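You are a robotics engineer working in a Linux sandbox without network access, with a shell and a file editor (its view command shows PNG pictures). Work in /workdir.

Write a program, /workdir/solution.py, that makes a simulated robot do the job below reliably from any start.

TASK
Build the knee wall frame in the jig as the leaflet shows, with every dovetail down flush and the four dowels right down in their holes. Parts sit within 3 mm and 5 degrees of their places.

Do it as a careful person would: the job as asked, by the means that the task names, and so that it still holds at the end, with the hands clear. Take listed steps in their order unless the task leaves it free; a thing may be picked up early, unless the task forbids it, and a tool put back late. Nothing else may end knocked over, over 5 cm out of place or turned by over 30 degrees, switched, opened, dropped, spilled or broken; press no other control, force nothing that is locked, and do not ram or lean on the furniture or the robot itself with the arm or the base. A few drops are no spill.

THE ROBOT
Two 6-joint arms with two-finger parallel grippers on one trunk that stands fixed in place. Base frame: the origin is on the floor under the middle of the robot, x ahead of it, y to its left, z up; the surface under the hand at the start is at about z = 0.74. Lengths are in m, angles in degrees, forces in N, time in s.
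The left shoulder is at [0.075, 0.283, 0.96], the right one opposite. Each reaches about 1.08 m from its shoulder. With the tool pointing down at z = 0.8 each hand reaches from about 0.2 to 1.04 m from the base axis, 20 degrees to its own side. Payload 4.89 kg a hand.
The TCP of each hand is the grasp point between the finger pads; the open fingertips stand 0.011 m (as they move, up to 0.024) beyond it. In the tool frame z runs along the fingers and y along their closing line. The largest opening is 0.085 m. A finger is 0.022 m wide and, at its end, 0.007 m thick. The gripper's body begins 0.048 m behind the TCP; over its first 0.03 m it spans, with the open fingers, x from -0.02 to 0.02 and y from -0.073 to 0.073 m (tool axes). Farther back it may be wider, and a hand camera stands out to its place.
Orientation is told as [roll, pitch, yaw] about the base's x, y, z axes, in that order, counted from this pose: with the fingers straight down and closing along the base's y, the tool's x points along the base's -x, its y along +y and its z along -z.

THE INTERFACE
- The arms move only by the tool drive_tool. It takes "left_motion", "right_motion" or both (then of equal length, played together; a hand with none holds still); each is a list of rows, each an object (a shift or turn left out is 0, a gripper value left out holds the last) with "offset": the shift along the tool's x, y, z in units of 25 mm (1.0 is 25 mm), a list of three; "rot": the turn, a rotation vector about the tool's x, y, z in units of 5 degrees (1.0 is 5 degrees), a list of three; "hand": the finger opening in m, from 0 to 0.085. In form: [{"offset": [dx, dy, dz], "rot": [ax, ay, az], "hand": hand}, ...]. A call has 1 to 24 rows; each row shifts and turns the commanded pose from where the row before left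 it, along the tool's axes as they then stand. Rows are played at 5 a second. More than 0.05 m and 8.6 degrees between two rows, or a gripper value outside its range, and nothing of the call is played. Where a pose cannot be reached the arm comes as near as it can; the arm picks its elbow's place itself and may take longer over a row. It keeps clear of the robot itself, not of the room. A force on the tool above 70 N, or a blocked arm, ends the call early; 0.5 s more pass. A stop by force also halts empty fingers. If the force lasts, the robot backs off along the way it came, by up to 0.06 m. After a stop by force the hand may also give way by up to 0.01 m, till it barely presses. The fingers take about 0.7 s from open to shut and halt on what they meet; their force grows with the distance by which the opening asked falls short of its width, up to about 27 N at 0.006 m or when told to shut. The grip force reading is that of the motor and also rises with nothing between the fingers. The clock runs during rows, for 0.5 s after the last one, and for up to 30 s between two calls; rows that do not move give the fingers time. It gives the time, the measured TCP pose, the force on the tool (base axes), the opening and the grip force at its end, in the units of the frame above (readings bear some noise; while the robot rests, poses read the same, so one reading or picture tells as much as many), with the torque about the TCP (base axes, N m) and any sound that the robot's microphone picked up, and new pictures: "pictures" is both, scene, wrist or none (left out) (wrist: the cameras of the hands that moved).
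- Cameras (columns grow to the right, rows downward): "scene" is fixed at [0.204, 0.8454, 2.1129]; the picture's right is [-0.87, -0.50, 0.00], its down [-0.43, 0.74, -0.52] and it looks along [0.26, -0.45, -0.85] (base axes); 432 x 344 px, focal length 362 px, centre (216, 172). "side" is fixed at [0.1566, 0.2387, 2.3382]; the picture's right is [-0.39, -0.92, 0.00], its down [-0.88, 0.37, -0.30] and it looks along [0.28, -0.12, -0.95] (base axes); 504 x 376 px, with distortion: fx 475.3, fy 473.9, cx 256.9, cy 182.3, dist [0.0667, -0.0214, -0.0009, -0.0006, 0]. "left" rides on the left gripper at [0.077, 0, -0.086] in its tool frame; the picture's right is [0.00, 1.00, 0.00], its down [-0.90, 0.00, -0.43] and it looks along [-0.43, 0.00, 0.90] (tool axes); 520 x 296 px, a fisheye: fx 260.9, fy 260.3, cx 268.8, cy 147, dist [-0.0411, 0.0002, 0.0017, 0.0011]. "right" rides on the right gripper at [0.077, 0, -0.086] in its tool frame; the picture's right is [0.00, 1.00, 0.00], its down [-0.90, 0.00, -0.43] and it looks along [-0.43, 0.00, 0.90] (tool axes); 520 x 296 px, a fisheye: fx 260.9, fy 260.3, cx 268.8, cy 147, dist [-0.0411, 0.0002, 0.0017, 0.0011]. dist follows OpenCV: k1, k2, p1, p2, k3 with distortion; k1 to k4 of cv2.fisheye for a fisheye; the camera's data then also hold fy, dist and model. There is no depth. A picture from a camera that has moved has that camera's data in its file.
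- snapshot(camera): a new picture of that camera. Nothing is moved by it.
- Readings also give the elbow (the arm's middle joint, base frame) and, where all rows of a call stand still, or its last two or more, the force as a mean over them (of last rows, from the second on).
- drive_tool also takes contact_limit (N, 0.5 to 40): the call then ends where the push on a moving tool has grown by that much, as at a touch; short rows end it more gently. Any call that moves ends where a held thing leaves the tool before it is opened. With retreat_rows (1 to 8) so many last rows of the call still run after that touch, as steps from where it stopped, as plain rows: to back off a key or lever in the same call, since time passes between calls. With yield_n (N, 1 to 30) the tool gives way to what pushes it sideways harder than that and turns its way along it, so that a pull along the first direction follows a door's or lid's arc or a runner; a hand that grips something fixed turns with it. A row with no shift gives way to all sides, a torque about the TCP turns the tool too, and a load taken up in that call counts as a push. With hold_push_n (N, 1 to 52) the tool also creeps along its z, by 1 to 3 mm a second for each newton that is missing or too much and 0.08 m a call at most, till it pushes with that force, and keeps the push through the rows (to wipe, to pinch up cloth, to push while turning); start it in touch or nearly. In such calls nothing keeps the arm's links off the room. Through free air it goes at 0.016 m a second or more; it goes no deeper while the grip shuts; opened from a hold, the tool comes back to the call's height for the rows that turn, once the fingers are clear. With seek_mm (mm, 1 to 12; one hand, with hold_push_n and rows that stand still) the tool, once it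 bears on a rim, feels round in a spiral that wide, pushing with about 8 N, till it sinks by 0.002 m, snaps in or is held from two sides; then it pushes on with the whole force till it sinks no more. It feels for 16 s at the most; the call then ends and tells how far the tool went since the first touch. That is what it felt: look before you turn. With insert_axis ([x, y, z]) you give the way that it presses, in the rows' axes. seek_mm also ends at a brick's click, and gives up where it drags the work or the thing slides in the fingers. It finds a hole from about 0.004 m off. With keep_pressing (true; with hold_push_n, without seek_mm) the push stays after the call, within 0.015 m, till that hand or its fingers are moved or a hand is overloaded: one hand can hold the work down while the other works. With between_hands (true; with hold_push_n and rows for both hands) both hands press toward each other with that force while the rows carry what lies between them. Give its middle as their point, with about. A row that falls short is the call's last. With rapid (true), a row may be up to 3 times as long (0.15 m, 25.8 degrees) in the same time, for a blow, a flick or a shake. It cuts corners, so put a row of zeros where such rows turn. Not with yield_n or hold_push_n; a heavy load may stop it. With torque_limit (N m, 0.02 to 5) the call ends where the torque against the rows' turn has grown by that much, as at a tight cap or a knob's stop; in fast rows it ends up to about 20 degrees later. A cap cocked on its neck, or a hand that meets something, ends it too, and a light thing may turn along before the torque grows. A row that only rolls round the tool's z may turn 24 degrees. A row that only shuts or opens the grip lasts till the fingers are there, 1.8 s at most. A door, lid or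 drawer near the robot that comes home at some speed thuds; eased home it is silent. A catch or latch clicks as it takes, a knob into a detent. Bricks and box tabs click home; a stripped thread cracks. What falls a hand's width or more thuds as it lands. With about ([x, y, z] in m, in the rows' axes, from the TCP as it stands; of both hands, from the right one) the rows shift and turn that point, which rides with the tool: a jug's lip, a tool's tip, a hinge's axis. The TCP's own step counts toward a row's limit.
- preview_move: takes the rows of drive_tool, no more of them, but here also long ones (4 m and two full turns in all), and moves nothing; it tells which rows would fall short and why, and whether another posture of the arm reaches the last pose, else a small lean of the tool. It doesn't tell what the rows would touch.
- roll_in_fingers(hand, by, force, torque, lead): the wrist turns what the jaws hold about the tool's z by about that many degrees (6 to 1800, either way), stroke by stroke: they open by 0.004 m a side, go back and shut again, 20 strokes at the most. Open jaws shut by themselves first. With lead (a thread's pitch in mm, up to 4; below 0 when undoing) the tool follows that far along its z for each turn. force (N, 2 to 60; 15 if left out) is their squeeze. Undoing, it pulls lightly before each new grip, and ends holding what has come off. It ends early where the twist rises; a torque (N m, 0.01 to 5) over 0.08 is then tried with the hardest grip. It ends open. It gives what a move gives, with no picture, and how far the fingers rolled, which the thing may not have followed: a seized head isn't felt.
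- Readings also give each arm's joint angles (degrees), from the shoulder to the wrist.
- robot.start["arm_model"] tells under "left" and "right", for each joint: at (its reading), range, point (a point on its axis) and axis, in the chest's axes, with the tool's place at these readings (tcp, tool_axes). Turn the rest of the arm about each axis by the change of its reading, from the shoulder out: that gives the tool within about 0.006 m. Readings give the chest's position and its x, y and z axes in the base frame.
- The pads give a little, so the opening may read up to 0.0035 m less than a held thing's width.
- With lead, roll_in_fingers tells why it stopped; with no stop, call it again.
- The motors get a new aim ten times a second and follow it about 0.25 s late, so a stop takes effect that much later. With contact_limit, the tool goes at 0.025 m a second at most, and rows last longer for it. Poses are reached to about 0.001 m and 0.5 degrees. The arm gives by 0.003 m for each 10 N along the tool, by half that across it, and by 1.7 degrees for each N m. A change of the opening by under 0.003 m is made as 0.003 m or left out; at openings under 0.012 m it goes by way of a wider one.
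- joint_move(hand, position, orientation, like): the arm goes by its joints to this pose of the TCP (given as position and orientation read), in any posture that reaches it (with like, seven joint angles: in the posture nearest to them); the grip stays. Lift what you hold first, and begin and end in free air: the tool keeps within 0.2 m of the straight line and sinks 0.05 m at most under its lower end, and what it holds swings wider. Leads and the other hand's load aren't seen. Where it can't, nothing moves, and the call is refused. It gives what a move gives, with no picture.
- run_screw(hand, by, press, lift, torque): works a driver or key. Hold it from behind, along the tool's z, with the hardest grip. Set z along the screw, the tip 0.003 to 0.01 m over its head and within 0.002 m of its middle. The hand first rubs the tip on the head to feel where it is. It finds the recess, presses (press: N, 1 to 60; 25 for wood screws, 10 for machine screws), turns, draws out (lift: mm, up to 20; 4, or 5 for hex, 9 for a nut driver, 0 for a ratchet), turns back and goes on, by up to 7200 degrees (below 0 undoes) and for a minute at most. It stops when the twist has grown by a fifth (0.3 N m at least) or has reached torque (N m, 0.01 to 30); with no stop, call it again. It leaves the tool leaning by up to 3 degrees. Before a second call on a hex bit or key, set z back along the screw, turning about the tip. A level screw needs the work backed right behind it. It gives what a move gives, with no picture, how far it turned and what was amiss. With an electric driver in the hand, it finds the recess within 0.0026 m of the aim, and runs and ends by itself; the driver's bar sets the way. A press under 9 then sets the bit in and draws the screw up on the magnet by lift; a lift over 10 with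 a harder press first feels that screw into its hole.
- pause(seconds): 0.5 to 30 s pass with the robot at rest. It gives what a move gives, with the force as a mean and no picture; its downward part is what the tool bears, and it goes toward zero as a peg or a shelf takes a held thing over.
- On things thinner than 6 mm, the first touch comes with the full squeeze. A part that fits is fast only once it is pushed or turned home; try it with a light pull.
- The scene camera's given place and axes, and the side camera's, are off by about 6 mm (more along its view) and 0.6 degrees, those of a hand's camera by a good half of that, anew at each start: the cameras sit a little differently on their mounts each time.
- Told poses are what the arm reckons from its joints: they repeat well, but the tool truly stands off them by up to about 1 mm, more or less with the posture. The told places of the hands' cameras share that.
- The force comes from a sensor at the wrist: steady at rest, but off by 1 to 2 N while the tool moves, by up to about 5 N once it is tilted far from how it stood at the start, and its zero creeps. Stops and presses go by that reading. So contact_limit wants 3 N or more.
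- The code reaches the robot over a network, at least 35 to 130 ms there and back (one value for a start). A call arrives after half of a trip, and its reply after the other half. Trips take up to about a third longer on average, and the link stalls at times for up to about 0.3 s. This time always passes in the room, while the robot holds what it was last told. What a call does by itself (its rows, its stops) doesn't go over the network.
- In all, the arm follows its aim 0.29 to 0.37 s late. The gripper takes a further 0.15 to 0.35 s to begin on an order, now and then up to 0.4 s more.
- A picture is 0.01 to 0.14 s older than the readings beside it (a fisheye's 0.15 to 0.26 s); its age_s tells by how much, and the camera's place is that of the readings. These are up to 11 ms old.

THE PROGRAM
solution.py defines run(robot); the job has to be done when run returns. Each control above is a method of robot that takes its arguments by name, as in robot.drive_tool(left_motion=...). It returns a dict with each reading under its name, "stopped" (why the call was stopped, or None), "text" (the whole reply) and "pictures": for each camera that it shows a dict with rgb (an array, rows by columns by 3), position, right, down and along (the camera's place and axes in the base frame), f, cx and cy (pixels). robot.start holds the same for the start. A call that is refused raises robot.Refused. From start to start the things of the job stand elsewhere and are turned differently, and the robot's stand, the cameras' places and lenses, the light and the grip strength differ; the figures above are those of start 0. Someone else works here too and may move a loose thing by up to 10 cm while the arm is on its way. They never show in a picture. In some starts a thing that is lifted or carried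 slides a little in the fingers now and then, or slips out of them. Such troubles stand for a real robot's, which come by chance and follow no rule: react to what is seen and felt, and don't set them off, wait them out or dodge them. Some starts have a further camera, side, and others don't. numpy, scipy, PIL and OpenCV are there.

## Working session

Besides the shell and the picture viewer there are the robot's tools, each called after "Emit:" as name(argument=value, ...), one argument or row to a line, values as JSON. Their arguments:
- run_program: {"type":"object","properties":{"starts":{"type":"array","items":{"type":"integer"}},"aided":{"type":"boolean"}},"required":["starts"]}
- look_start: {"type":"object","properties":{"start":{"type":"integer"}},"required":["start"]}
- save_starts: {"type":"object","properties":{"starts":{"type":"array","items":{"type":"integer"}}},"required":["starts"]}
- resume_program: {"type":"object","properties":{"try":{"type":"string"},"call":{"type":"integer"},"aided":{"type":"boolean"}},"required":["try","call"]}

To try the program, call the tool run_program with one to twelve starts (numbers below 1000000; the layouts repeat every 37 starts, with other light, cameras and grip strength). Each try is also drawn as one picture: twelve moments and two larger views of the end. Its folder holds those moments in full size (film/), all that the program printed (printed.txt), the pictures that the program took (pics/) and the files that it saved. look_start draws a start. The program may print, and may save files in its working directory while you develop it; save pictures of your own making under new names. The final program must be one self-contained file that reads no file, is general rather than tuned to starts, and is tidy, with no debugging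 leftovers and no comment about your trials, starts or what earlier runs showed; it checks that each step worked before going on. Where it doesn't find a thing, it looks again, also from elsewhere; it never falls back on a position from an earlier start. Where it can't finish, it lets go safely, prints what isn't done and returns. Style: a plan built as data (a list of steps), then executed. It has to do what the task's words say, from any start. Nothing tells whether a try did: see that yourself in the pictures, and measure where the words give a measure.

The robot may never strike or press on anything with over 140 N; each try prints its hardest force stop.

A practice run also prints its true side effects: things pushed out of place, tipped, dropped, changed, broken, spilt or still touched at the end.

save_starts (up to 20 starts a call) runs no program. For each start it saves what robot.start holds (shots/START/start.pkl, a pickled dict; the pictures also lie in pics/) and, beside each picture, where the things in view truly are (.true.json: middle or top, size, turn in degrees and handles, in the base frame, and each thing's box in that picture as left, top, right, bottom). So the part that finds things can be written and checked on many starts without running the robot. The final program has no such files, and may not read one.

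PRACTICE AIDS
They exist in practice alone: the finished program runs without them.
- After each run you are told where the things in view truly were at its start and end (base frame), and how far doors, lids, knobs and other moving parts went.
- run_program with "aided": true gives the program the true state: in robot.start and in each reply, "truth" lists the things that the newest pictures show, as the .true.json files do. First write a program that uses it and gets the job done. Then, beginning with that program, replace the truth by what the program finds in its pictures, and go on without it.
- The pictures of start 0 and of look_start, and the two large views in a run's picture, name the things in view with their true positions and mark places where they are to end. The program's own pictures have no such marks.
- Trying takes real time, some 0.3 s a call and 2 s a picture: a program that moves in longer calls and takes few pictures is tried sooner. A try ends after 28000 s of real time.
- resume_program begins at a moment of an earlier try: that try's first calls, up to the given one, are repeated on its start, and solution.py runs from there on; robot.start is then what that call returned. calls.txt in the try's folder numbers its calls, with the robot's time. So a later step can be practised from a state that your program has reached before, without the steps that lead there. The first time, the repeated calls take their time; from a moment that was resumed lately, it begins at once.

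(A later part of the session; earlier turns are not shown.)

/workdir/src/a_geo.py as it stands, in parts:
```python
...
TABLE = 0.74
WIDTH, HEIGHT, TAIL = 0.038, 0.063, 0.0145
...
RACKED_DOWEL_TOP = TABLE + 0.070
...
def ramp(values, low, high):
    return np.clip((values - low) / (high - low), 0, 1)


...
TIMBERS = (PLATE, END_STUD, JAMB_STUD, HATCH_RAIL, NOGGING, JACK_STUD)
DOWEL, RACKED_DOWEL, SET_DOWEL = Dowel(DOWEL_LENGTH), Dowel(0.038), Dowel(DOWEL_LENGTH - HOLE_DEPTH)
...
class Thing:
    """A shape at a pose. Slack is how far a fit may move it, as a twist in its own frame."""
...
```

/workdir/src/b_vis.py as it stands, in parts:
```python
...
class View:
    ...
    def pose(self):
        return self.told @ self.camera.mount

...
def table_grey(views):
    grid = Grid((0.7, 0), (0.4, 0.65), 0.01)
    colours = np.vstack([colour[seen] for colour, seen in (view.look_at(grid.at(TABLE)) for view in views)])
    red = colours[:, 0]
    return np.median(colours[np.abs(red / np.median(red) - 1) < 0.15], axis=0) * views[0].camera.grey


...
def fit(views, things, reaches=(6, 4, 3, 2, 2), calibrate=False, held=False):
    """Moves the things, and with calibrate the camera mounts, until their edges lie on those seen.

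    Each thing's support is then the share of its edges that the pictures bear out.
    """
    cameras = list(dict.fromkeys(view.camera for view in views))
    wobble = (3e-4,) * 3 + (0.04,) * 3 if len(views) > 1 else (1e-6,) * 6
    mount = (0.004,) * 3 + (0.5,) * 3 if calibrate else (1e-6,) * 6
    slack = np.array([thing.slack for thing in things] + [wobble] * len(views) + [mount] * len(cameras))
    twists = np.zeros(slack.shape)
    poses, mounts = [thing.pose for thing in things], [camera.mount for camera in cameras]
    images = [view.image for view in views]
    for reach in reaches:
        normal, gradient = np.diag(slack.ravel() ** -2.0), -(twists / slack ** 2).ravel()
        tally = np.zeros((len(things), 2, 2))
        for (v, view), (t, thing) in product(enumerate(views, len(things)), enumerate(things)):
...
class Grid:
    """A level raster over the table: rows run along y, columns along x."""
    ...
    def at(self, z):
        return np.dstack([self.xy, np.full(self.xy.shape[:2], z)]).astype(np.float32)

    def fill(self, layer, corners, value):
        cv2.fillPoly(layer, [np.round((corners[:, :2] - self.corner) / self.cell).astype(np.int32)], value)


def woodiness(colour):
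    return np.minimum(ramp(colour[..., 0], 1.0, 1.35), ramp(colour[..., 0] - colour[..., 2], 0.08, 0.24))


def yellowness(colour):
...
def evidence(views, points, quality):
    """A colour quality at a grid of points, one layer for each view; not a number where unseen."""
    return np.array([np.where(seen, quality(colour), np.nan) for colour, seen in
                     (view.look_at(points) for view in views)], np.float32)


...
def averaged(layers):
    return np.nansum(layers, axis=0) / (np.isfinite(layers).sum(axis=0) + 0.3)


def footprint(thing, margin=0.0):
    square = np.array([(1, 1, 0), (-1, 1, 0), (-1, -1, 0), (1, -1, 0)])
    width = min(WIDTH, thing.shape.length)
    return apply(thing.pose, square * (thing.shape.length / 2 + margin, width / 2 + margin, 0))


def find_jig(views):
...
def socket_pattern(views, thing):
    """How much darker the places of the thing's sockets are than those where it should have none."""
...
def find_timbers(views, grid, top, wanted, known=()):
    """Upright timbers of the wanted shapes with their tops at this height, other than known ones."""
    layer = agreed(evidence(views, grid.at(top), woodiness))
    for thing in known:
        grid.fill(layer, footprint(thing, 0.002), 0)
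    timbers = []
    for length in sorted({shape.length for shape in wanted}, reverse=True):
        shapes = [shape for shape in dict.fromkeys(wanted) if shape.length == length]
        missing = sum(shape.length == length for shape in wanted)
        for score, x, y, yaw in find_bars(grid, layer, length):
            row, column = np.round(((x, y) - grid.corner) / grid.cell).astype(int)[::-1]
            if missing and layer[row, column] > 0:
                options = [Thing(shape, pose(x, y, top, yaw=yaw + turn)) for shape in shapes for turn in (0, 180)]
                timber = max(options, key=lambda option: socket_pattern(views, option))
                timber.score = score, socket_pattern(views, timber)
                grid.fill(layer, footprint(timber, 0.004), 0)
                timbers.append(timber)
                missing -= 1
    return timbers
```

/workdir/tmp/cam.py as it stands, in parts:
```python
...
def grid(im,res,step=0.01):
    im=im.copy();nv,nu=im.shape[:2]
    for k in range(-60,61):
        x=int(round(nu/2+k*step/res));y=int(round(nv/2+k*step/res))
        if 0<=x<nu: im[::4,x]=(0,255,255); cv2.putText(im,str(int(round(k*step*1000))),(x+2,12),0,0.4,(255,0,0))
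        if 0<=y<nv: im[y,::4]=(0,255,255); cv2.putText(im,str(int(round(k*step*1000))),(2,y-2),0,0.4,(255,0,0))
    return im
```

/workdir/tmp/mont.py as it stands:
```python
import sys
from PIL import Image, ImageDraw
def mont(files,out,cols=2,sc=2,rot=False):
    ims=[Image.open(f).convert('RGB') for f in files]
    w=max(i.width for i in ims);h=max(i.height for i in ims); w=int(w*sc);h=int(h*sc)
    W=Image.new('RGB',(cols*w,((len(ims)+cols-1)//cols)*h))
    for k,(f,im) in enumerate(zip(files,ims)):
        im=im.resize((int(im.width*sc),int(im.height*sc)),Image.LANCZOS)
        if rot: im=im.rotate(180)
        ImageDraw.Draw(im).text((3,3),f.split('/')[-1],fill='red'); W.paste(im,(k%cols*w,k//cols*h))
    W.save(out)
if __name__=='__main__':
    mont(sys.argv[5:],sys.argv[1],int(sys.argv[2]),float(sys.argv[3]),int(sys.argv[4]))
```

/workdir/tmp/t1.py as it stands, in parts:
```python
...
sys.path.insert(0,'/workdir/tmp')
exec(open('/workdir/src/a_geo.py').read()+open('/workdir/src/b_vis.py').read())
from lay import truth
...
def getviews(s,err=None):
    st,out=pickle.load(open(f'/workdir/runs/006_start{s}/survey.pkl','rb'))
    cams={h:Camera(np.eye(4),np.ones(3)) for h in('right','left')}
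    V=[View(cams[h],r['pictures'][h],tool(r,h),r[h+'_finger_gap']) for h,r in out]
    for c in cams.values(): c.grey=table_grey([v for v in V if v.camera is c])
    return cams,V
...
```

```bash
cd /workdir && python3 tmp/t1.py 3 4 10 14 16 17 29 33 34 36 && python3 tmp/mont.py tmp/a.png 6 0.7 0 tmp/map{6,24,3,4,10,14,16,17,29,33,34,36}.png
```

```text
3 grey [array([101.06, 102.71,  99.26]), array([112.13, 109.16, 103.68])] jig [674.65 -49.49] 0.14 [0.98 0.91] [array([ 1.62,  1.7 ,  2.33, -0.03,  0.05, -0.13]), array([ 5.44,  3.56,  2.02,  0.03, -0.01, -0.44])]
   jig [674.75 -49.94] 0.08 [0.97 0.83] [array([ 3.15,  1.37,  3.4 , -0.03, -0.16, -0.1 ]), array([ 4.52,  4.08,  4.22,  0.02,  0.01, -0.41])] [0.49 0.22 5.46 0.73]
     end stud end stud [59.64 -0.35] 0.0 [0.63 0.12] [0.82 0.23]
     hatch rail hatch rail [1.27 1.08] -179.6 [0.65 0.8 ] [1.   0.99]
     nogging dovetailed nogging [-1.08 -0.42] 179.9 [0.53 1.  ] [0.99 0.96]
     jack stud jack stud [-1.4  -0.74] -180.0 [0.9 1. ] [0.99 0.99]
   n 12
4 grey [array([113.52, 112.2 , 112.97]), array([117.44, 112.49, 112.18])] jig [574.43  99.19] 0.0 [0.99 0.96] [array([-1.22,  2.07,  9.17, -0.02,  0.04,  0.2 ]), array([ 1.92,  1.39, -3.34,  0.41, -0.25, -0.54])]
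   jig [574.2   99.48] 0.05 [0.96 0.87] [array([ 0.8 ,  2.5 ,  9.77,  0.  , -0.22,  0.09]), array([ 0.27,  0.19, -2.74,  0.33, -0.03, -0.53])] [0.47 0.2  5.   0.73]
     wall plate wall plate [-0.97 -0.73] 0.4 [0.78 1.2 ] [0.97 0.97]
     hatch rail hatch rail [-0.5  -1.01] 179.8 [0.9  1.21] [0.99 0.99]
     nogging dovetailed nogging [-1.32 -0.77] 180.0 [0.92 1.  ] [0.81 0.97]
   n 12
10 grey [array([123.14, 120.14, 117.62]), array([127.31, 125.72, 121.16])] jig [575.27 -49.49] 0.05 [0.99 0.95] [array([ 0.79, -1.6 ,  3.13,  0.1 ,  0.29, -0.47]), array([ 0.33, -2.91, -1.7 ,  0.18, -0.34,  0.11])]
   jig [574.86 -49.29] 0.06 [0.98 0.89] [array([ 2.51, -2.78,  3.81,  0.02,  0.11, -0.51]), array([-1.17, -3.48, -1.43,  0.19, -0.12,  0.12])] [0.47 0.21 5.02 0.74]
     hatch rail hatch rail [0.71 0.49] 179.7 [0.63 0.75] [0.99 0.99]
   n 12
14 grey [array([124.25, 118.19, 114.69]), array([115.61, 118.  , 122.02])] jig [624.76  99.17] 0.0 [0.97 0.94] [array([-2.16, -3.26, -2.83, -0.  , -0.12, -0.07]), array([ 7.06,  0.73, -3.86, -0.06, -0.49,  0.16])]
   jig [624.57  99.69] 0.03 [0.96 0.83] [array([-1.07, -1.84, -1.46,  0.15, -0.22, -0.12]), array([ 5.3 ,  0.33, -3.01, -0.05, -0.24,  0.18])] [0.47 0.2  5.17 0.74]
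     wall plate wall plate [ 0.21 -0.52] 0.4 [0.79 1.05] [0.96 1.  ]
     end stud jamb stud [15.25  0.8 ] 0.3 [0.57 0.03] [0.91 0.2 ]
   n 12
16 grey [array([122.95, 120.03, 118.55]), array([115.84, 111.91, 110.56])] jig [525.17  -0.18] 0.02 [0.99 0.96] [array([-0.53,  4.25, -3.74, -0.01, -0.05,  0.12]), array([ 4.58,  5.62,  9.24,  0.08, -0.51,  0.26])]
   jig [524.71   0.04] -0.02 [0.95 0.88] [array([ 1.5 ,  3.46, -2.95,  0.01, -0.26,  0.12]), array([ 2.99,  5.57,  9.4 ,  0.1 , -0.3 ,  0.35])] [0.46 0.21 4.97 0.88]
     nogging dovetailed nogging [ 0.65 -1.3 ] 0.0 [0.99 1.  ] [1.   0.97]
     nogging dovetailed nogging [-1.15  0.35] 0.2 [0.71 1.  ] [0.85 0.91]
   n 12
17 grey [array([140.66, 141.41, 140.33]), array([112.96, 111.31, 116.47])] jig [575.15 149.09] -0.07 [0.99 0.94] [array([-2.38, -1.18,  1.53,  0.11,  0.19,  0.1 ]), array([ 4.05,  5.07,  5.41,  0.38, -0.65,  0.14])]
   jig [574.76 149.34] -0.03 [0.97 0.84] [array([-0.3 ,  0.23,  1.67,  0.24, -0.07, -0.02]), array([ 2.54,  3.72,  6.15,  0.3 , -0.45,  0.16])] [0.49 0.2  4.58 0.73]
     wall plate wall plate [ 0.28 -0.36] 0.4 [0.7  0.84] [0.98 1.  ]
     nogging dovetailed nogging [-0.24 -1.45] -0.4 [0.93 1.  ] [0.99 0.98]
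   n 12
29 grey [array([147.66, 149.01, 143.92]), array([119.72, 114.5 , 108.79])] jig [624.34 100.91] 0.08 [0.99 0.95] [array([-0.43,  3.84,  0.43,  0.32, -0.  , -0.18]), array([ 2.75,  2.36, -0.69,  0.08, -0.18, -0.62])]
   jig [624.21 100.6 ] 0.09 [1.   0.92] [array([ 1.08,  2.76,  0.72,  0.23, -0.23, -0.18]), array([ 1.  ,  2.  , -0.19,  0.08, -0.  , -0.6 ])] [0.46 0.2  4.46 0.56]
     wall plate wall plate [-1.07  0.81] -0.1 [0.79 0.84] [0.99 0.98]
     wall plate end stud [ 7.03 -0.03] 179.7 [ 0.52 -0.18] [0.68 0.09]
     end stud end stud [-1.3   0.71] -179.9 [0.83 0.89] [1.   0.99]
     jamb stud jamb stud [0.33 0.8 ] 0.1 [0.69 0.81] [0.99 0.99]
     hatch rail hatch rail [-1.2   0.35] 179.9 [0.94 1.27] [1.   0.99]
     nogging dovetailed nogging [-1.76  1.22] -179.7 [0.89 1.  ] [0.98 0.99]
     nogging hatch rail [-11.01 -24.53] 3.0 [0.61 1.  ] [0.19 0.19]
     jack stud jamb stud [-135.49    1.02] 179.7 [0.76 1.  ] [0.99 0.6 ]
     jack stud jack stud [-1.54  0.48] -179.7 [0.6 1. ] [0.99 0.98]
   n 9
33 grey [array([146.34, 154.36, 158.85]), array([138.5 , 137.38, 139.36])] jig [524.53 -50.15] 0.12 [0.99 0.97] [array([-5.91,  1.  ,  1.75, -0.09,  0.22,  0.23]), array([ 0.69,  0.96, -3.03, -0.15, -0.51,  0.52])]
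   jig [524.48 -50.22] 0.07 [0.98 0.91] [array([-4.96,  0.45,  2.88, -0.07,  0.09,  0.25]), array([-0.2 ,  1.34, -2.62, -0.13, -0.38,  0.56])] [0.56 0.21 4.64 0.66]
     wall plate wall plate [-1.08 -0.17] -0.5 [0.87 0.9 ] [0.9  0.99]
     wall plate end stud [62.25 -0.03] -0.2 [ 0.67 -0.06] [0.68 0.16]
     jamb stud hatch rail [79.12 -3.17] 2.2 [0.59 0.15] [0.44 0.37]
     hatch rail wall plate [-107.49    4.06] 0.6 [0.53 0.51] [0.92 0.17]
     hatch rail hatch rail [0.47 0.62] -179.7 [0.51 0.86] [0.99 0.99]
     nogging dovetailed nogging [-0.03  0.61] -179.9 [0.8 1. ] [0.92 0.99]
     nogging locating dowel [383.03 220.14] 148.4 [0.7 1. ] [0.15 0.25]
     jack stud jack stud [0.6  0.07] -0.1 [0.69 1.  ] [0.88 0.99]
   n 11
34 grey [array([123.98, 116.78, 117.62]), array([131.77, 129.26, 133.38])] jig [575.69 -50.65] 0.04 [0.99 0.96] [array([-0.62,  1.52,  0.32,  0.29,  0.05,  0.42]), array([ 1.59,  1.86,  0.6 ,  0.25, -0.61, -0.03])]
   jig [574.98 -50.12] 0.05 [0.98 0.86] [array([ 1.71,  0.54,  1.04,  0.27, -0.16,  0.36]), array([ 0.29,  0.8 ,  0.95,  0.24, -0.41, -0.03])] [0.46 0.21 5.19 0.74]
   n 12
36 grey [array([110.41, 108.97, 106.75]), array([112.01, 104.64, 103.29])] jig [575.82 149.52] -0.05 [0.99 0.96] [array([-2.46, -2.52,  5.75,  0.16, -0.12,  0.06]), array([ 3.07, -0.01, -3.96,  0.05, -0.49, -0.38])]
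   jig [575.44 149.42] -0.01 [0.98 0.87] [array([-0.97, -1.3 ,  6.  ,  0.28, -0.36, -0.04]), array([ 1.18, -0.75, -3.25,  0.05, -0.27, -0.37])] [0.46 0.21 4.49 0.74]
     wall plate wall plate [ 0.03 -0.39] 0.1 [0.78 1.03] [0.99 1.  ]
     end stud end stud [1.15 0.06] -179.9 [0.96 0.93] [0.99 0.99]
     jamb stud jamb stud [ 1.21 -0.25] 0.3 [0.94 0.92] [1. 1.]
     hatch rail hatch rail [ 1.02 -1.12] -179.6 [0.93 1.14] [0.99 0.99]
     nogging dovetailed nogging [ 0.89 -1.2 ] 179.6 [0.98 1.  ] [0.98 0.98]
   n 12
```

View /workdir/tmp/a.png

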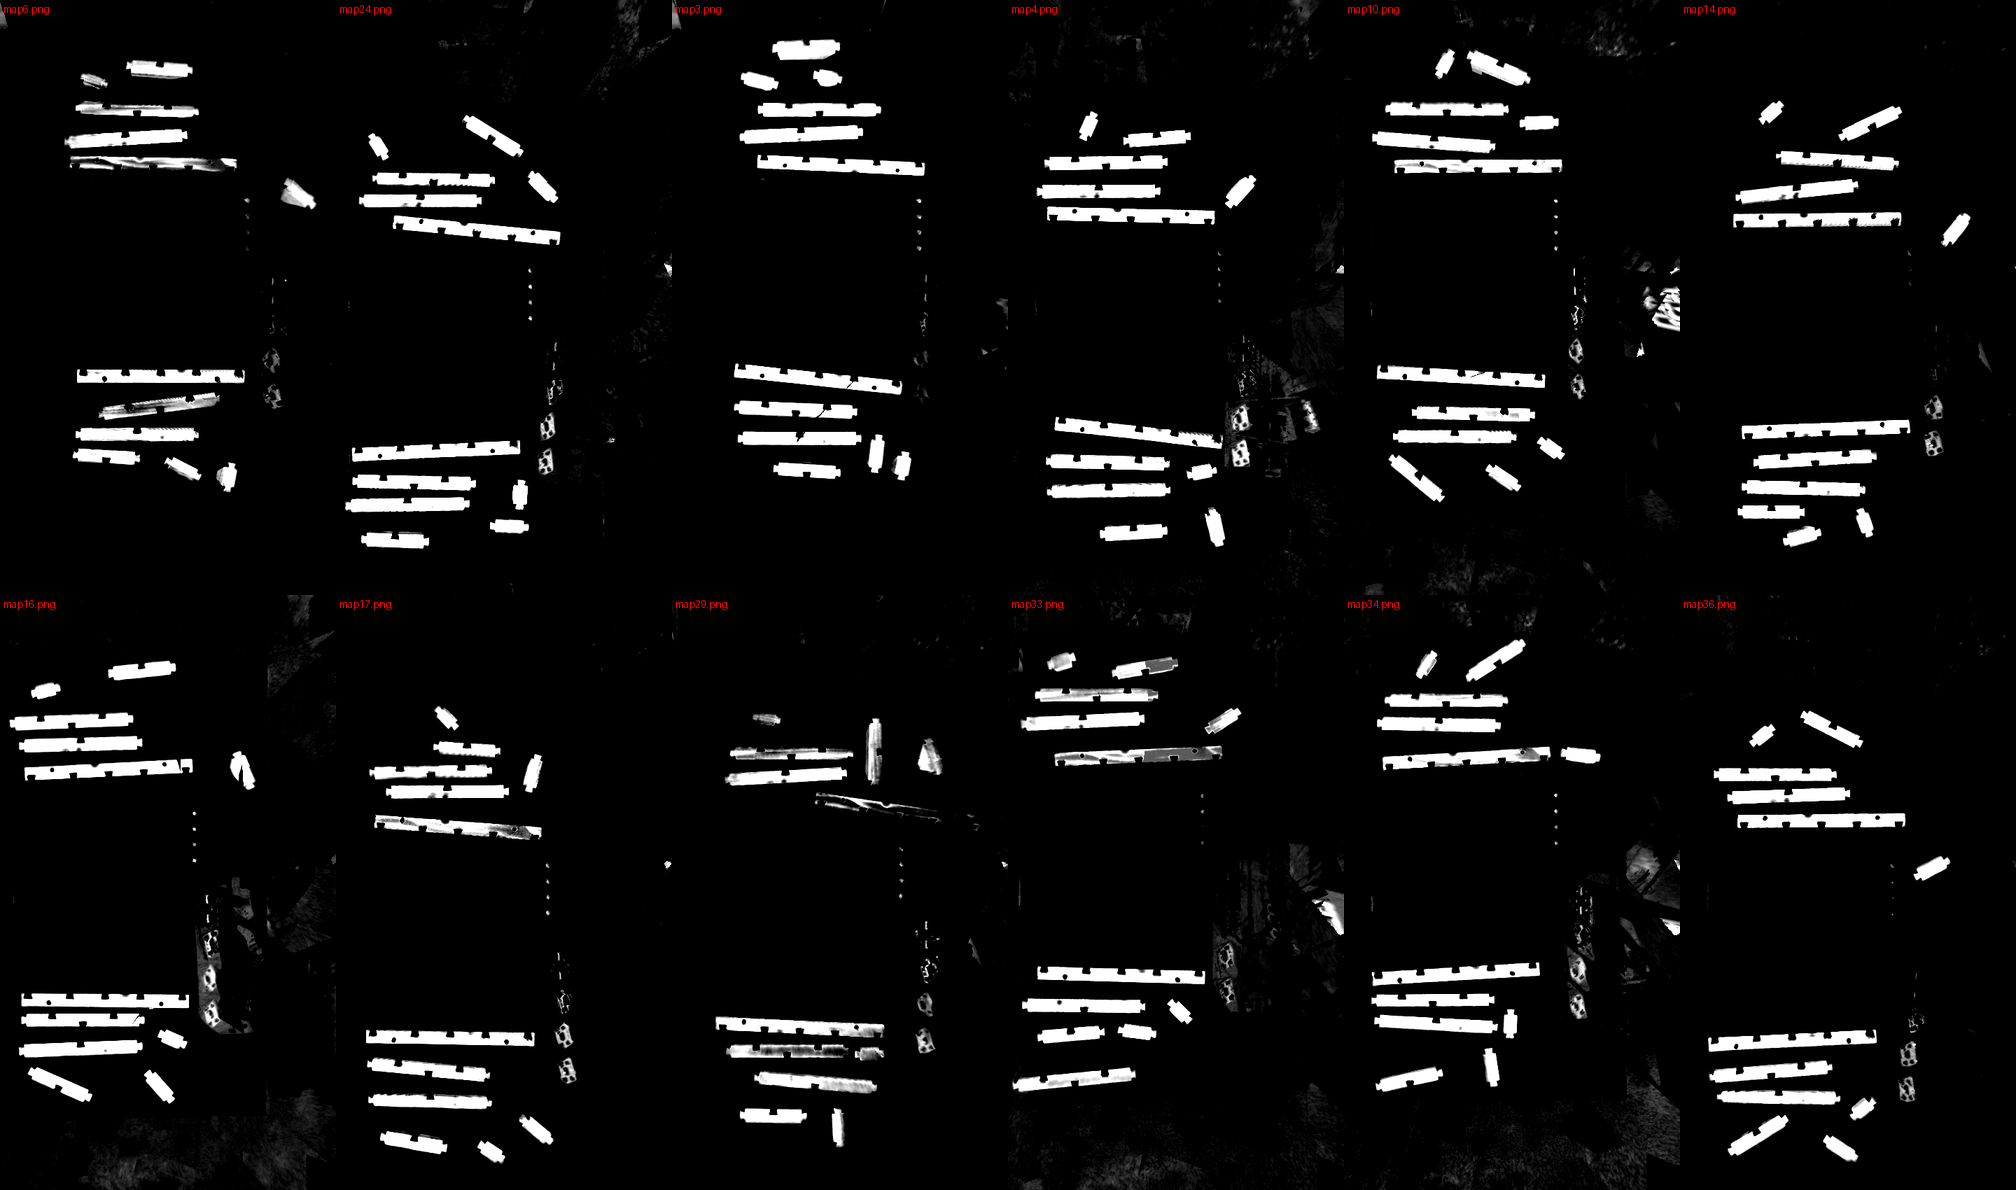

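```bash
cd /workdir && python3 - <<'E'
s=open('src/b_vis.py').read()
s=s.replace('''    red = colours[:, 0]
    return np.median(colours[np.abs(red / np.median(red) - 1) < 0.15], axis=0) * views[0].camera.grey
''','''    warmth = colours[:, 0] / (colours[:, 2] + 1e-3)
    cool = colours[warmth < np.median(warmth)]
    low, high = np.percentile(cool[:, 1], (60, 85))
    return np.median(cool[(cool[:, 1] >= low) & (cool[:, 1] <= high)], axis=0) * views[0].camera.grey
''')
s=s.replace('''    return np.minimum(ramp(colour[..., 0], 1.0, 1.35), ramp(colour[..., 0] - colour[..., 2], 0.08, 0.24))''','''    return ramp(colour[..., 0] - 0.4 * colour[..., 2], 0.7, 1.05)''')
s=s.replace('''            row, column = np.round(((x, y) - grid.corner) / grid.cell).astype(int)[::-1]
            if missing and layer[row, column] > 0:
                options = [Thing(shape, pose(x, y, top, yaw=yaw + turn)) for shape in shapes for turn in (0, 180)]
                timber = max(options, key=lambda option: socket_pattern(views, option))
                timber.score = score, socket_pattern(views, timber)
                grid.fill(layer, footprint(timber, 0.004), 0)
''','''            options = [Thing(shape, pose(x, y, top, yaw=yaw + turn)) for shape in shapes for turn in (0, 180)]
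            if not missing or grid.mean(layer, footprint(options[0], -0.012)) < 0.6:
                continue
            timber = max(options, key=lambda option: socket_pattern(views, option))
            fit(views, [timber])
            timber.score = score, socket_pattern(views, timber)
            if timber.support.min() > 0.7:
                grid.fill(layer, footprint(timber, 0.004), 0)
''')
s=s.replace('''.astype(np.int32)], value)
''','''.astype(np.int32)], value)

    def mean(self, layer, corners):
        mask = np.zeros(layer.shape, np.uint8)
        self.fill(mask, corners, 1)
        return cv2.mean(layer, mask)[0]
''')
s=s.replace("mount = (0.004,) * 3 +","mount = (0.004, 0.004, 0.007) +")
open('src/b_vis.py','w').write(s)
E
python3 tmp/t1.py 6 24 3 4 10 14 16 17 29 33 34 36 | grep -v "^   jig" | cut -c1-110 && python3 tmp/mont.py tmp/a.png 6 0.6 0 tmp/map{6,24,3,4,10,14,16,17,29,33,34,36}.png
```

```text
6 grey [array([152.09, 150.09, 149.27]), array([149.79, 153.42, 154.95])] jig [675.45 -50.03] -0.06 [0.98 0.95
     wall plate wall plate [ 1.49 -0.2 ] 0.2 [0.68 0.89] [0.97 0.95]
     end stud end stud [1.2  0.12] 179.9 [0.93 0.98] [0.99 1.  ]
     jamb stud jamb stud [ 1.29 -0.38] 0.3 [0.84 0.96] [0.99 1.  ]
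     hatch rail hatch rail [ 1.18 -0.17] 179.4 [0.92 0.87] [1. 1.]
     nogging dovetailed nogging [1.54 0.27] 0.2 [0.95 1.  ] [1.   0.99]
     nogging dovetailed nogging [-0.16 -0.65] -0.1 [0.8 1. ] [0.99 0.97]
   n 12
24 grey [array([70.58, 68.21, 67.29]), array([105.8 , 108.97, 110.06])] jig [525.01 150.12] -0.0 [0.99 0.96] [
   n 12
3 grey [array([121.62, 131.47, 132.94]), array([129.08, 132.34, 131.58])] jig [674.73 -49.55] 0.13 [0.98 0.93]
     wall plate wall plate [-0.61 -0.37] 0.1 [0.76 0.95] [0.99 0.94]
     hatch rail hatch rail [1.3 1. ] -179.6 [0.77 0.66] [1.   0.99]
     nogging dovetailed nogging [-1.07 -0.37] 179.9 [0.91 1.  ] [0.99 0.96]
     jack stud jack stud [-1.4  -0.68] -180.0 [0.97 1.  ] [0.99 0.99]
   n 12
4 grey [array([120.12, 121.83, 124.96]), array([128.48, 128.75, 130.47])] jig [574.43  99.17] 0.0 [0.99 0.95] 
     wall plate wall plate [-0.96 -0.73] 0.4 [0.77 1.15] [0.96 0.97]
     nogging dovetailed nogging [-1.3  -0.75] 180.0 [0.91 1.  ] [0.79 0.97]
   n 12
10 grey [array([139.88, 141.87, 141.44]), array([147.  , 150.01, 146.69])] jig [575.25 -49.51] 0.05 [0.99 0.96
     hatch rail hatch rail [0.71 0.48] 179.7 [0.7  0.66] [0.99 0.99]
   n 12
14 grey [array([133.88, 132.78, 132.5 ]), array([128.41, 139.27, 146.97])] jig [624.78  99.17] -0.0 [0.97 0.96
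     wall plate wall plate [ 0.2  -0.49] 0.4 [0.74 1.03] [0.97 1.  ]
     jamb stud jamb stud [ 0.25 -0.01] 0.3 [0.73 0.85] [0.99 0.99]
   n 12
16 grey [array([130.78, 131.69, 132.87]), array([124.87, 125.05, 125.37])] jig [525.16  -0.19] 0.03 [0.99 0.96
     nogging dovetailed nogging [ 0.67 -1.29] 0.1 [1. 1.] [1.   0.97]
     nogging dovetailed nogging [-1.11  0.33] 0.2 [0.71 1.  ] [0.84 0.91]
   n 12
17 grey [array([149.06, 154.97, 159.22]), array([122.35, 131.  , 140.77])] jig [575.16 149.11] -0.06 [0.99 0.9
     wall plate wall plate [ 0.1 -0.4] -0.1 [0.78 1.11] [0.98 0.98]
     jamb stud jamb stud [ 0.13 -0.62] 0.0 [0.79 0.84] [1.   0.99]
     nogging dovetailed nogging [-0.24 -1.42] -0.4 [0.91 1.  ] [0.99 0.98]
   n 12
29 grey [array([153.98, 159.96, 158.44]), array([134.98, 135.38, 130.97])] jig [624.33 100.9 ] 0.08 [0.99 0.96
     wall plate wall plate [-1.17  0.74] -0.1 [0.83 0.88] [0.99 0.98]
     wall plate wall plate [-0.4   1.08] -0.4 [0.64 0.67] [0.97 0.98]
     end stud end stud [-1.43  0.59] -179.9 [0.87 0.79] [1.   0.99]
     hatch rail hatch rail [-1.28  0.23] 179.9 [0.96 1.12] [1.   0.99]
     hatch rail hatch rail [0.02 1.58] -179.9 [0.82 0.71] [1.   0.98]
     nogging dovetailed nogging [-1.9   1.09] -179.7 [0.94 1.  ] [0.98 0.99]
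     nogging dovetailed nogging [-0.52  1.93] -0.3 [0.61 1.  ] [0.84 0.94]
     jack stud jack stud [-1.7   0.42] 0.3 [0.87 1.  ] [0.99 0.98]
   n 12
33 grey [array([152.  , 164.81, 172.34]), array([147.7 , 150.17, 153.65])] jig [524.53 -50.15] 0.12 [0.99 0.98
     wall plate wall plate [-1.18 -0.25] -0.5 [0.85 0.89] [0.89 0.99]
     wall plate wall plate [-0.38 -0.54] 0.5 [0.78 0.84] [0.95 1.  ]
     end stud end stud [-0.62 -1.09] 179.8 [0.92 0.86] [0.99 0.99]
     jamb stud jamb stud [-0.78 -1.04] -0.4 [0.86 0.83] [0.97 0.97]
     nogging dovetailed nogging [-0.84 -1.32] 179.5 [0.96 1.  ] [0.98 0.98]
     jack stud jack stud [-1.14 -0.9 ] -0.2 [0.97 1.  ] [0.99 0.98]
     jack stud jack stud [0.5  0.09] -0.0 [0.75 1.  ] [0.86 0.99]
   n 12
34 grey [array([140.  , 139.12, 141.54]), array([141.05, 142.78, 148.24])] jig [575.69 -50.63] 0.05 [0.99 0.96
     wall plate wall plate [0.05 0.13] -0.5 [0.76 0.87] [0.97 0.99]
   n 12
36 grey [array([114.83, 116.93, 116.78]), array([132.77, 132.87, 133.64])] jig [575.79 149.52] -0.04 [0.99 0.9
     wall plate wall plate [ 0.04 -0.35] 0.1 [0.75 0.97] [0.99 1.  ]
     end stud end stud [1.16 0.03] -179.9 [0.91 0.82] [0.99 0.99]
     jamb stud jamb stud [ 1.21 -0.27] 0.3 [0.9  0.87] [1. 1.]
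     hatch rail hatch rail [ 1.03 -1.05] -179.6 [0.93 0.98] [0.99 0.99]
     nogging dovetailed nogging [ 0.92 -1.13] 179.6 [0.95 1.  ] [0.98 0.97]
   n 12
```

View /workdir/tmp/a.png

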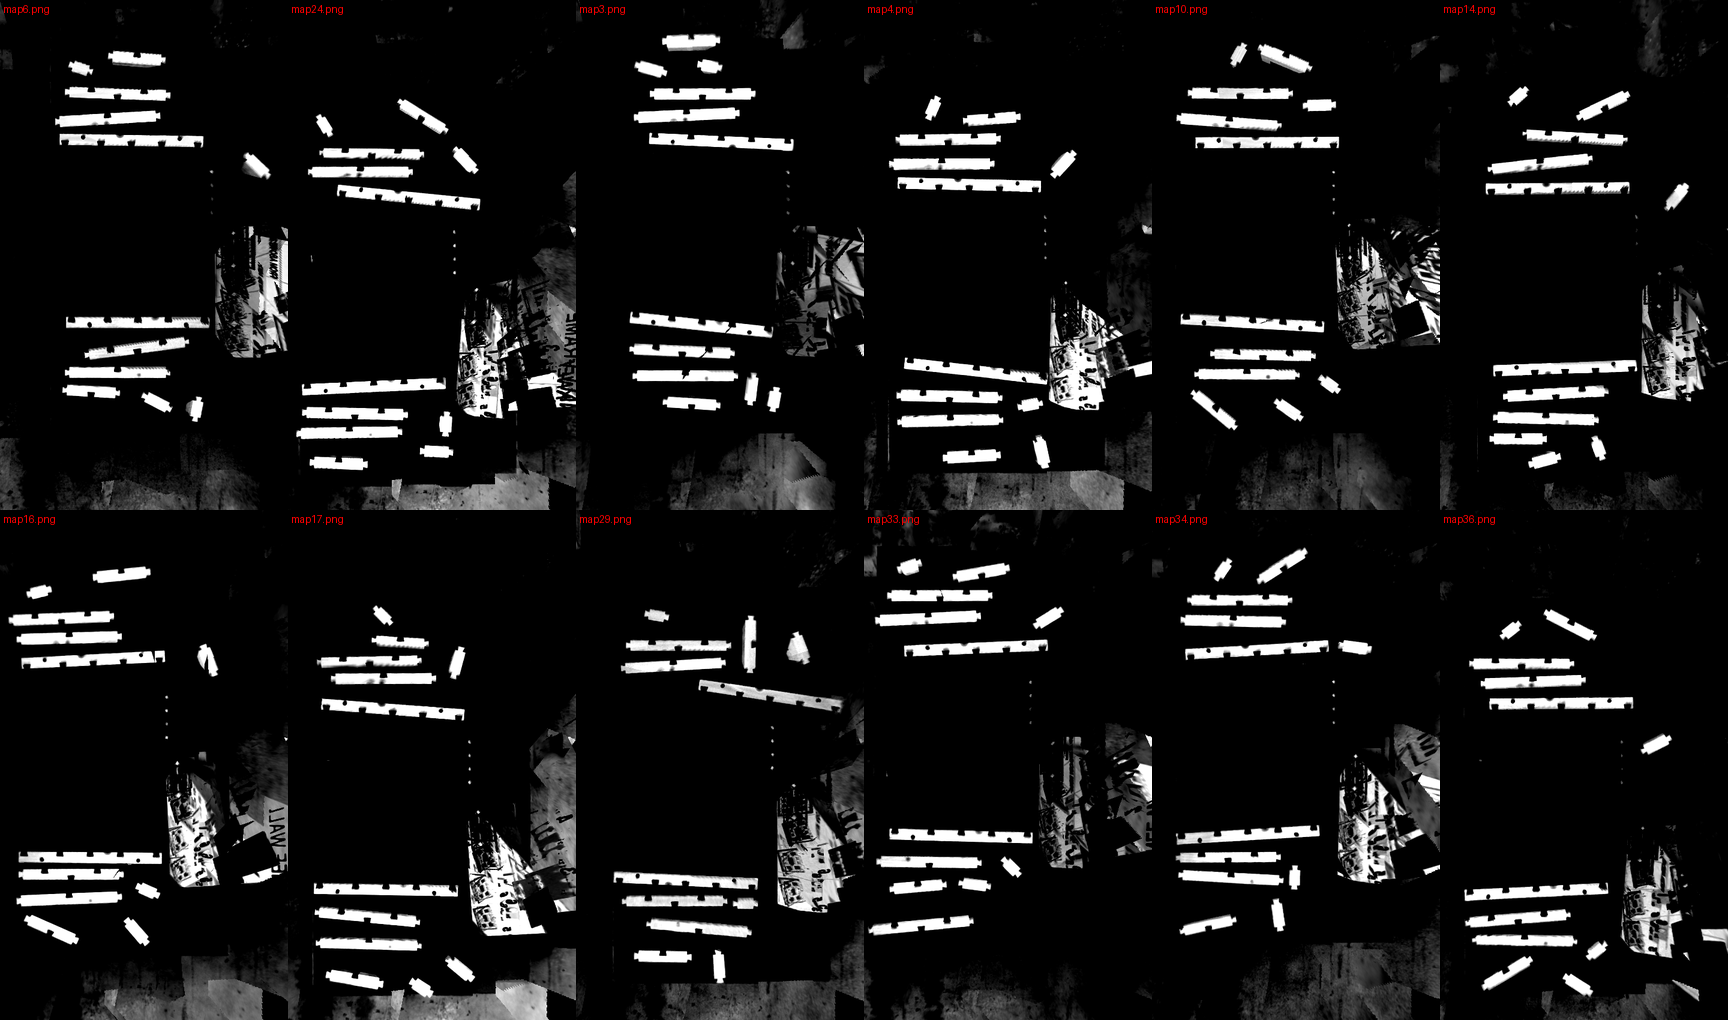

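```bash
cd /workdir && cat >> src/b_vis.py <<'E'


def find_racked_dowels(views, grid, known=()):
    """Dowels that stand in the rack: thin orange things that all views see at one spot."""
    layer = np.mean([averaged(evidence(views, grid.at(RACKED_DOWEL_TOP - depth), orangeness))
                     for depth in (0.008, 0.018, 0.028)], axis=0).astype(np.float32)
    for thing in known:
        grid.fill(layer, footprint(thing, 0.008), 0)
    spots = cv2.blur(layer, (3, 3)) - cv2.blur(layer, (17, 17))
    dowels = []
    for row, column in np.argwhere((spots > 0.25) & (spots == cv2.dilate(spots, np.ones((13, 13))))):
        dowel = Thing(RACKED_DOWEL, pose(*grid.xy[row, column], RACKED_DOWEL_TOP), (0.005, 0.005) + (1e-5,) * 4)
        fit(views, [dowel], (3, 2, 2))
        dowel.score = spots[row, column]
        dowels.append(dowel)
    return dowels
E
cat > tmp/t2.py <<'E'
exec(open('/workdir/tmp/t1.py').read().split("if __name__")[0])
for s in map(int,sys.argv[1:]):
    cams,V=getviews(s); jig=find_jig(V); fit(V,[jig],(8,8,6,4,3,2,2),calibrate=True)
    g=Grid((0.72,0.03),(0.48,0.85)); T=find_timbers(V,g,TABLE+HEIGHT,TIMBERS*2); fit(V,[jig]+T,calibrate=True)
    t0=time.time(); D=find_racked_dowels(V,g,T)
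    print(s,round(time.time()-t0,1),[f"{(d.pose[:2,3]-jig.pose[:2,3])*1000} {d.score:.2f} {d.support}" for d in D])
    pickle.dump(({h:(c.mount,c.grey) for h,c in cams.items()},jig.pose,[(t.shape.name,t.pose) for t in T]),open(f'/workdir/tmp/cal{s}.pkl','wb'))
E
python3 tmp/t2.py 6 24 3 4 10 14 16 17 29 33 34 36; grep -n "019\|^18 \|^19 \|^20 " runs/005_start0/calls.txt | head -5; cat runs/005_start0/pics/019_right.json; sed -n 1,40p runs/005_start0/printed.txt | cut -c1-220
```

```text
6 1.8 ['[-200.6  -434.76] 0.28 [0.41 0.41]', '[-184.99 -337.2 ] 0.37 [0.18 0.36]', '[ 269.99 -197.87] 0.68 [0.96 0.96]', '[ 269.87 -153.12] 0.64 [0.87 0.75]', '[ 270.23 -107.65] 0.64 [0.9  0.81]', '[270.19 -62.83] 0.66 [0.94 0.55]', '[-107.54  441.67] 0.41 [0.1  0.35]', '[-139.86  502.93] 0.49 [0.09 0.35]']
24 1.8 ['[-135.98 -429.8 ] 0.27 [0.22 0.42]', '[ 269.27 -197.67] 0.64 [0.85 0.8 ]', '[ 269.5  -152.45] 0.66 [0.94 0.99]', '[ 269.58 -107.41] 0.66 [0.95 0.85]', '[269.69 -62.37] 0.69 [0.89 0.83]', '[308.04 230.85] 0.26 [0.43 0.5 ]', '[314.34 274.62] 0.34 [0.34 0.41]', '[309.25 355.27] 0.34 [0.41 0.6 ]', '[-114.73  543.19] 0.25 [0.65 0.18]']
3 1.8 ['[ 269.59 -196.92] 0.67 [0.96 0.85]', '[ 269.42 -152.  ] 0.64 [0.84 0.36]', '[ 268.79 -106.75] 0.63 [0.84 0.67]', '[269.21 -61.99] 0.65 [0.92 0.56]']
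4 1.8 ['[ 269.99 -197.38] 0.66 [0.96 0.97]', '[ 269.87 -152.46] 0.64 [0.95 0.99]', '[ 270.02 -107.62] 0.65 [0.97 0.93]', '[270.16 -62.62] 0.68 [0.94 0.93]', '[324.88 302.73] 0.28 [0.53 0.59]', '[324.03 383.22] 0.36 [0.32 0.73]', '[ 22.93 575.65] 0.26 [0.75 0.03]']
10 2.3 ['[-194.2  -431.88] 0.30 [0.36 0.39]', '[ 269.8  -197.34] 0.67 [0.97 0.91]', '[ 269.95 -152.6 ] 0.66 [0.93 0.99]', '[ 269.64 -107.29] 0.65 [0.88 0.97]', '[269.77 -62.52] 0.68 [0.93 0.93]', '[588.18  76.06] 0.31 [0.37 0.6 ]', '[612.12  82.55] 0.39 [0.16 0.  ]', '[578.07 107.86] 0.37 [0.49 0.9 ]', '[595.   120.46] 0.38 [0.45 0.1 ]', '[623.78 156.18] 0.31 [0.25 0.5 ]']
14 1.8 ['[ 269.94 -196.17] 0.68 [0.99 0.86]', '[ 269.81 -151.42] 0.66 [0.95 0.82]', '[ 269.7  -106.65] 0.67 [0.96 0.82]', '[269.54 -61.95] 0.69 [0.97 0.6 ]', '[335.12 353.53] 0.26 [0.31 0.8 ]']
16 1.8 ['[  49.26 -569.73] 0.27 [0.21 0.73]', '[ 269.42 -197.62] 0.68 [0.93 0.96]', '[ 269.51 -152.84] 0.65 [0.91 0.98]', '[ 269.65 -107.91] 0.65 [0.89 0.92]', '[269.68 -62.93] 0.68 [0.97 0.96]', '[309.77 305.52] 0.25 [0.35 0.53]', '[314.05 381.69] 0.29 [0.28 0.64]']
17 1.7 ['[ 269.53 -196.92] 0.68 [0.98 0.89]', '[ 269.49 -152.15] 0.66 [0.97 0.86]', '[ 269.69 -107.59] 0.67 [0.97 0.89]', '[269.62 -62.67] 0.68 [0.96 0.88]', '[300.51 274.58] 0.29 [0.3  0.68]', '[313.15 317.47] 0.30 [0.62 0.54]', '[319.74 396.64] 0.39 [0.29 0.65]', '[-111.77  569.25] 0.26 [0.51 0.32]']
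29 1.8 ['[ 269.89 -197.35] 0.63 [0.92 0.8 ]', '[ 269.9  -152.62] 0.67 [0.99 0.97]', '[ 270.04 -107.29] 0.67 [0.97 0.77]', '[269.89 -62.14] 0.69 [0.91 0.77]']
33 1.7 ['[  53.2  -524.86] 0.28 [0.14 0.72]', '[-182.03 -454.05] 0.26 [0.37 0.43]', '[ 269.69 -196.89] 0.68 [0.91 0.84]', '[ 269.74 -152.04] 0.67 [0.88 0.9 ]', '[ 269.82 -107.04] 0.68 [0.85 0.91]', '[269.89 -62.08] 0.70 [0.93 0.93]', '[608.41 129.05] 0.29 [0.31 0.21]', '[647.99 175.78] 0.36 [0.53 0.5 ]', '[334.55 370.04] 0.30 [0.33 0.56]']
34 1.6 ['[-173.76 -440.88] 0.27 [0.12 0.57]', '[ 269.85 -197.81] 0.67 [0.85 0.95]', '[ 270.2  -152.85] 0.62 [0.96 0.82]', '[ 269.96 -107.74] 0.63 [0.93 0.89]', '[269.97 -62.73] 0.66 [0.96 0.96]', '[614.42 192.07] 0.39 [0.42 0.7 ]']
36 1.6 ['[ 269.99 -196.56] 0.68 [0.99 0.86]', '[ 269.43 -152.01] 0.66 [0.96 0.78]', '[ 269.61 -107.13] 0.68 [0.91 0.73]', '[269.43 -62.63] 0.70 [0.99 0.83]', '[310.64 369.11] 0.36 [0.5  0.35]', '[497.19 375.98] 0.25 [0.47 0.37]']
18:18 27.1 s drive_tool
19:19 29.0 s drive_tool
20:20 31.4 s drive_tool
{"position": [0.7554, -0.0271, 0.9685], "right": [-1.0, 0.0007, -0.0015], "down": [-0.0, 0.9014, 0.433], "along": [0.0016, 0.433, -0.9014], "f": 260.9, "cx": 268.8, "cy": 147.0, "fy": 260.3, "dist": [-0.0411, 0.0002, 0.0017, 0.0011], "model": "fisheye", "age_s": 0.198}right go [ 0.55 -0.24  0.95] -> [0.5503, -0.2398, 0.95] [0.0, -0.1, 0.0] F [0.0, -0.3, 0.1] T [0.06, 0.01, 0.0] gap 0.0853 0.0 t 1.7 None
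   still [0.5504, -0.2399, 0.9501] [0.0, -0.1, 0.0] F [0.0, -0.7, 0.1] T [0.12, 0.0, 0.0] gap 0.0853 0.0 t 2.5 None []
   still [0.5504, -0.2398, 0.9501] [0.0, -0.1, 0.0] F [0.1, -0.7, 0.2] T [0.11, 0.02, -0.01] gap 0.0853 0.1 t 3.4 None []
   still [0.5504, -0.2399, 0.9501] [0.0, -0.1, 0.0] F [-0.3, -0.7, 0.2] T [0.12, -0.04, -0.01] gap 0.0853 0.1 t 4.3 None []
   0.5mm [0.5496, -0.2407, 0.9501] [0.0, -0.1, 0.0] F [-0.1, -0.3, 0.3] T [0.05, 0.0, 0.0] gap 0.0853 0.1 t 5.2 None []
   0.5mm [0.5497, -0.2406, 0.9501] [0.0, -0.1, 0.0] F [0.1, -0.5, 0.0] T [0.08, 0.02, 0.0] gap 0.0853 0.1 t 6.1 None []
   0.5mm [0.5482, -0.2399, 0.9502] [0.0, -0.1, 0.0] F [0.4, 0.2, 0.1] T [-0.02, 0.07, -0.01] gap 0.0853 0.1 t 7.0 None []
   0.2deg [0.5483, -0.24, 0.9501] [0.0, -0.1, 0.0] F [0.6, 0.2, 0.0] T [-0.03, 0.09, 0.0] gap 0.0853 0.1 t 7.9 None []
   0.2deg [0.5483, -0.24, 0.9502] [0.0, -0.1, -0.5] F [0.6, 0.0, -0.1] T [0.0, 0.08, -0.01] gap 0.0853 0.1 t 8.8 None []
   0.2deg [0.5483, -0.24, 0.9502] [0.0, -0.1, -0.5] F [0.4, 0.2, -0.2] T [-0.02, 0.06, -0.01] gap 0.0853 0.0 t 9.7 None []
left go [0.4  0.6  1.05] -> [0.3993, 0.6004, 1.0503] [-0.1, -0.1, 0.0] F [1.0, 0.2, 0.4] T [0.0, 0.13, 0.01] gap 0.0853 0.1 t 12.4 None
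== right plate 10.303142309188843
right go [ 0.5557 -0.2395  0.9   ] -> [0.5558, -0.2402, 0.9001] [0.0, 0.1, 0.0] F [-0.8, 0.0, 0.2] T [0.01, -0.12, -0.01] gap 0.0525 0.0 t 13.7 None
right go [ 0.5557 -0.2395  0.791 ] -> [0.5553, -0.2393, 0.7906] [0.0, 0.1, 0.0] F [-0.5, -0.2, 0.3] T [0.04, -0.07, 0.0] gap 0.0525 0.1 t 15.8 None
   grip [0.5554, -0.2391, 0.7907] [0.0, 0.1, 0.0] F [-1.2, 0.1, 1.8] T [0.02, 0.16, -0.01] gap 0.038 26.8 t 17.8 None []
right go [ 0.5557 -0.2395  0.882 ] -> [0.5554, -0.24, 0.8822] [0.0, 0.1, 0.0] F [-0.4, -0.1, -6.0] T [0.01, -0.03, -0.02] gap 0.038 27.0 t 20.1 None
right go [0.756 0.05  0.882] -> [0.756, 0.0498, 0.8823] [-0.2, -0.2, 89.9] F [-0.5, -0.4, -4.6] T [0.05, -0.07, -0.01] gap 0.038 26.7 t 23.4 None
   truth [([0.565, 0.362, 0.772], -180.0, 0, [0.74, 0.803]), ([0.756, 0.05, 0.863], 90.0, 0, [0.829, 0.896])]
right go [0.756 0.05  0.83 ] -> [0.757, 0.0499, 0.8312] [0.1, 0.0, 89.8] F [0.2, -0.2, -4.6] T [0.0, 0.04, 0.0] gap 0.038 26.5 t 24.9 None
right go [0.756 0.05  0.798] -> [0.7563, 0.0495, 0.803] [0.0, 0.5, 90.0] F [-2.8, -0.9, 7.1] T [-0.15, 0.11, -0.01] gap 0.038 27.1 t 27.1 None
   truth [([0.565, 0.362, 0.772], -180.0, 0, [0.74, 0.803]), ([0.756, 0.05, 0.783], 90.0, 0, [0.752, 0.815])]
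   press [0.7563, 0.0495, 0.8029] [-0.1, 0.4, 90.0] F [-6.9, -3.3, 19.8] T [-0.13, 0.15, -0.01] gap 0.038 27.3 t 29.0 None []
["right joints allow a turn about the tool's z of: [240.0, -110.0]", 'chest position: [-0.0005, 0.0001, 0.9599]', 'chest axes: [[1.0, 0.0, 0.0006], [0.0, 1.0, 0.0001], [-0.0006, -0.0001, 1.0]]']
   open [0.7564, 0.0495, 0.8029] [-0.1, 0.4, 90.0] F [-0.1, 0.2, 0.3] T [-0.03, -0.01, -0.01] gap 0.0516 0.1 t 31.4 None []
right go [0.756 0.05  0.93 ] -> [0.7556, 0.0493, 0.917] [0.1, -0.1, 90.0] F [0.1, 0.1, 0.1] T [-0.01, 0.02, -0.02] gap 0.0516 0.0 t 33.2 None
   truth [([0.565, 0.362, 0.772], -180.0, 0, [0.74, 0.803]), ([0.756, 0.05, 0.784], 90.0, 0, [0.752, 0.815])]
== left plate 37.043100118637085
right go [ 0.4  -0.6   1.05] -> [0.4012, -0.6009, 1.0474] [0.4, -0.1, 0.2] F [0.2, 0.8, -0.2] T [-0.1, 0.05, -0.02] gap 0.0516 0.0 t 37.9 None
left go [0.565 0.362 0.9  ] -> [0.5649, 0.361, 0.9002] [0.0, 0.0, 0.0] F [0.1, 0.3, -0.5] T [-0.04, 0.02, 0.01] gap 0.0525 0.1 t 40.6 None
left go [0.565 0.362 0.791] -> [0.565, 0.3633, 0.7909] [0.0, 0.0, 0.0] F [0.5, 0.5, 0.6] T [-0.07, 0.08, 0.01] gap 0.0525 0.0 t 42.7 None
   grip [0.5648, 0.3628, 0.7911] [-0.1, 0.0, 0.0] F [0.7, 0.4, 0.7] T [-0.06, 0.04, 0.0] gap 0.038 26.7 t 44.8 None []
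left go [0.565 0.362 0.882] -> [0.5652, 0.3617, 0.882] [0.2, 0.1, 0.0] F [0.2, 0.3, 0.0] T [-0.06, 0.04, 0.0] gap 0.0052 1.9 t 46.5 stopped in row 6 (left hand): the held thing left the tool; the commanded pose is now th
left go [0.394 0.05  0.882] -> [0.3936, 0.0496, 0.882] [-0.1, 0.1, 90.0] F [0.0, 0.4, 0.7] T [-0.04, 0.01, 0.01] gap 0.0 21.6 t 49.7 None
   truth [([0.565, 0.366, 0.772], -179.0, 0, [0.74, 0.803]), ([0.756, 0.05, 0.784], 90.0, 0, [0.752, 0.815])]
left go [0.394 0.05  0.83 ] -> [0.3948, 0.0502, 0.8299] [-0.1, 0.1, 89.9] F [0.2, 0.2, 1.0] T [-0.04, 0.03, 0.01] gap 0.0 21.7 t 51.2 None
left go [0.394 0.05  0.798] -> [0.3942, 0.0504, 0.7982] [-0.1, 0.1, 89.9] F [1.1, 0.2, 0.9] T [-0.04, 0.16, 0.02] gap 0.0 21.9 t 53.5 None
   truth [([0.565, 0.366, 0.772], -179.0, 0, [0.74, 0.803]), ([0.756, 0.05, 0.784], 90.0, 0, [0.752, 0.815])]
   press [0.3937, 0.0507, 0.7758] [-0.1, 0.0, 89.9] F [-3.1, 3.1, 12.0] T [0.06, 0.06, 0.02] gap 0.0 21.5 t 55.4 None []
["left joints allow a turn about the tool's z of: [290.0, -50.0]", 'chest position: [-0.0002, 0.0002, 0.9599]', 'chest axes: [[1.0, 0.0, 0.0002], [0.0, 1.0, -0.0001], [-0.0002, 0.0001, 1.0]]']
   open [0.3937, 0.0508, 0.7759] [-0.1, 0.0, 89.9] F [0.3, 0.7, 0.2] T [-0.1, 0.05, 0.01] gap 0.0519 0.0 t 57.5 None []
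```

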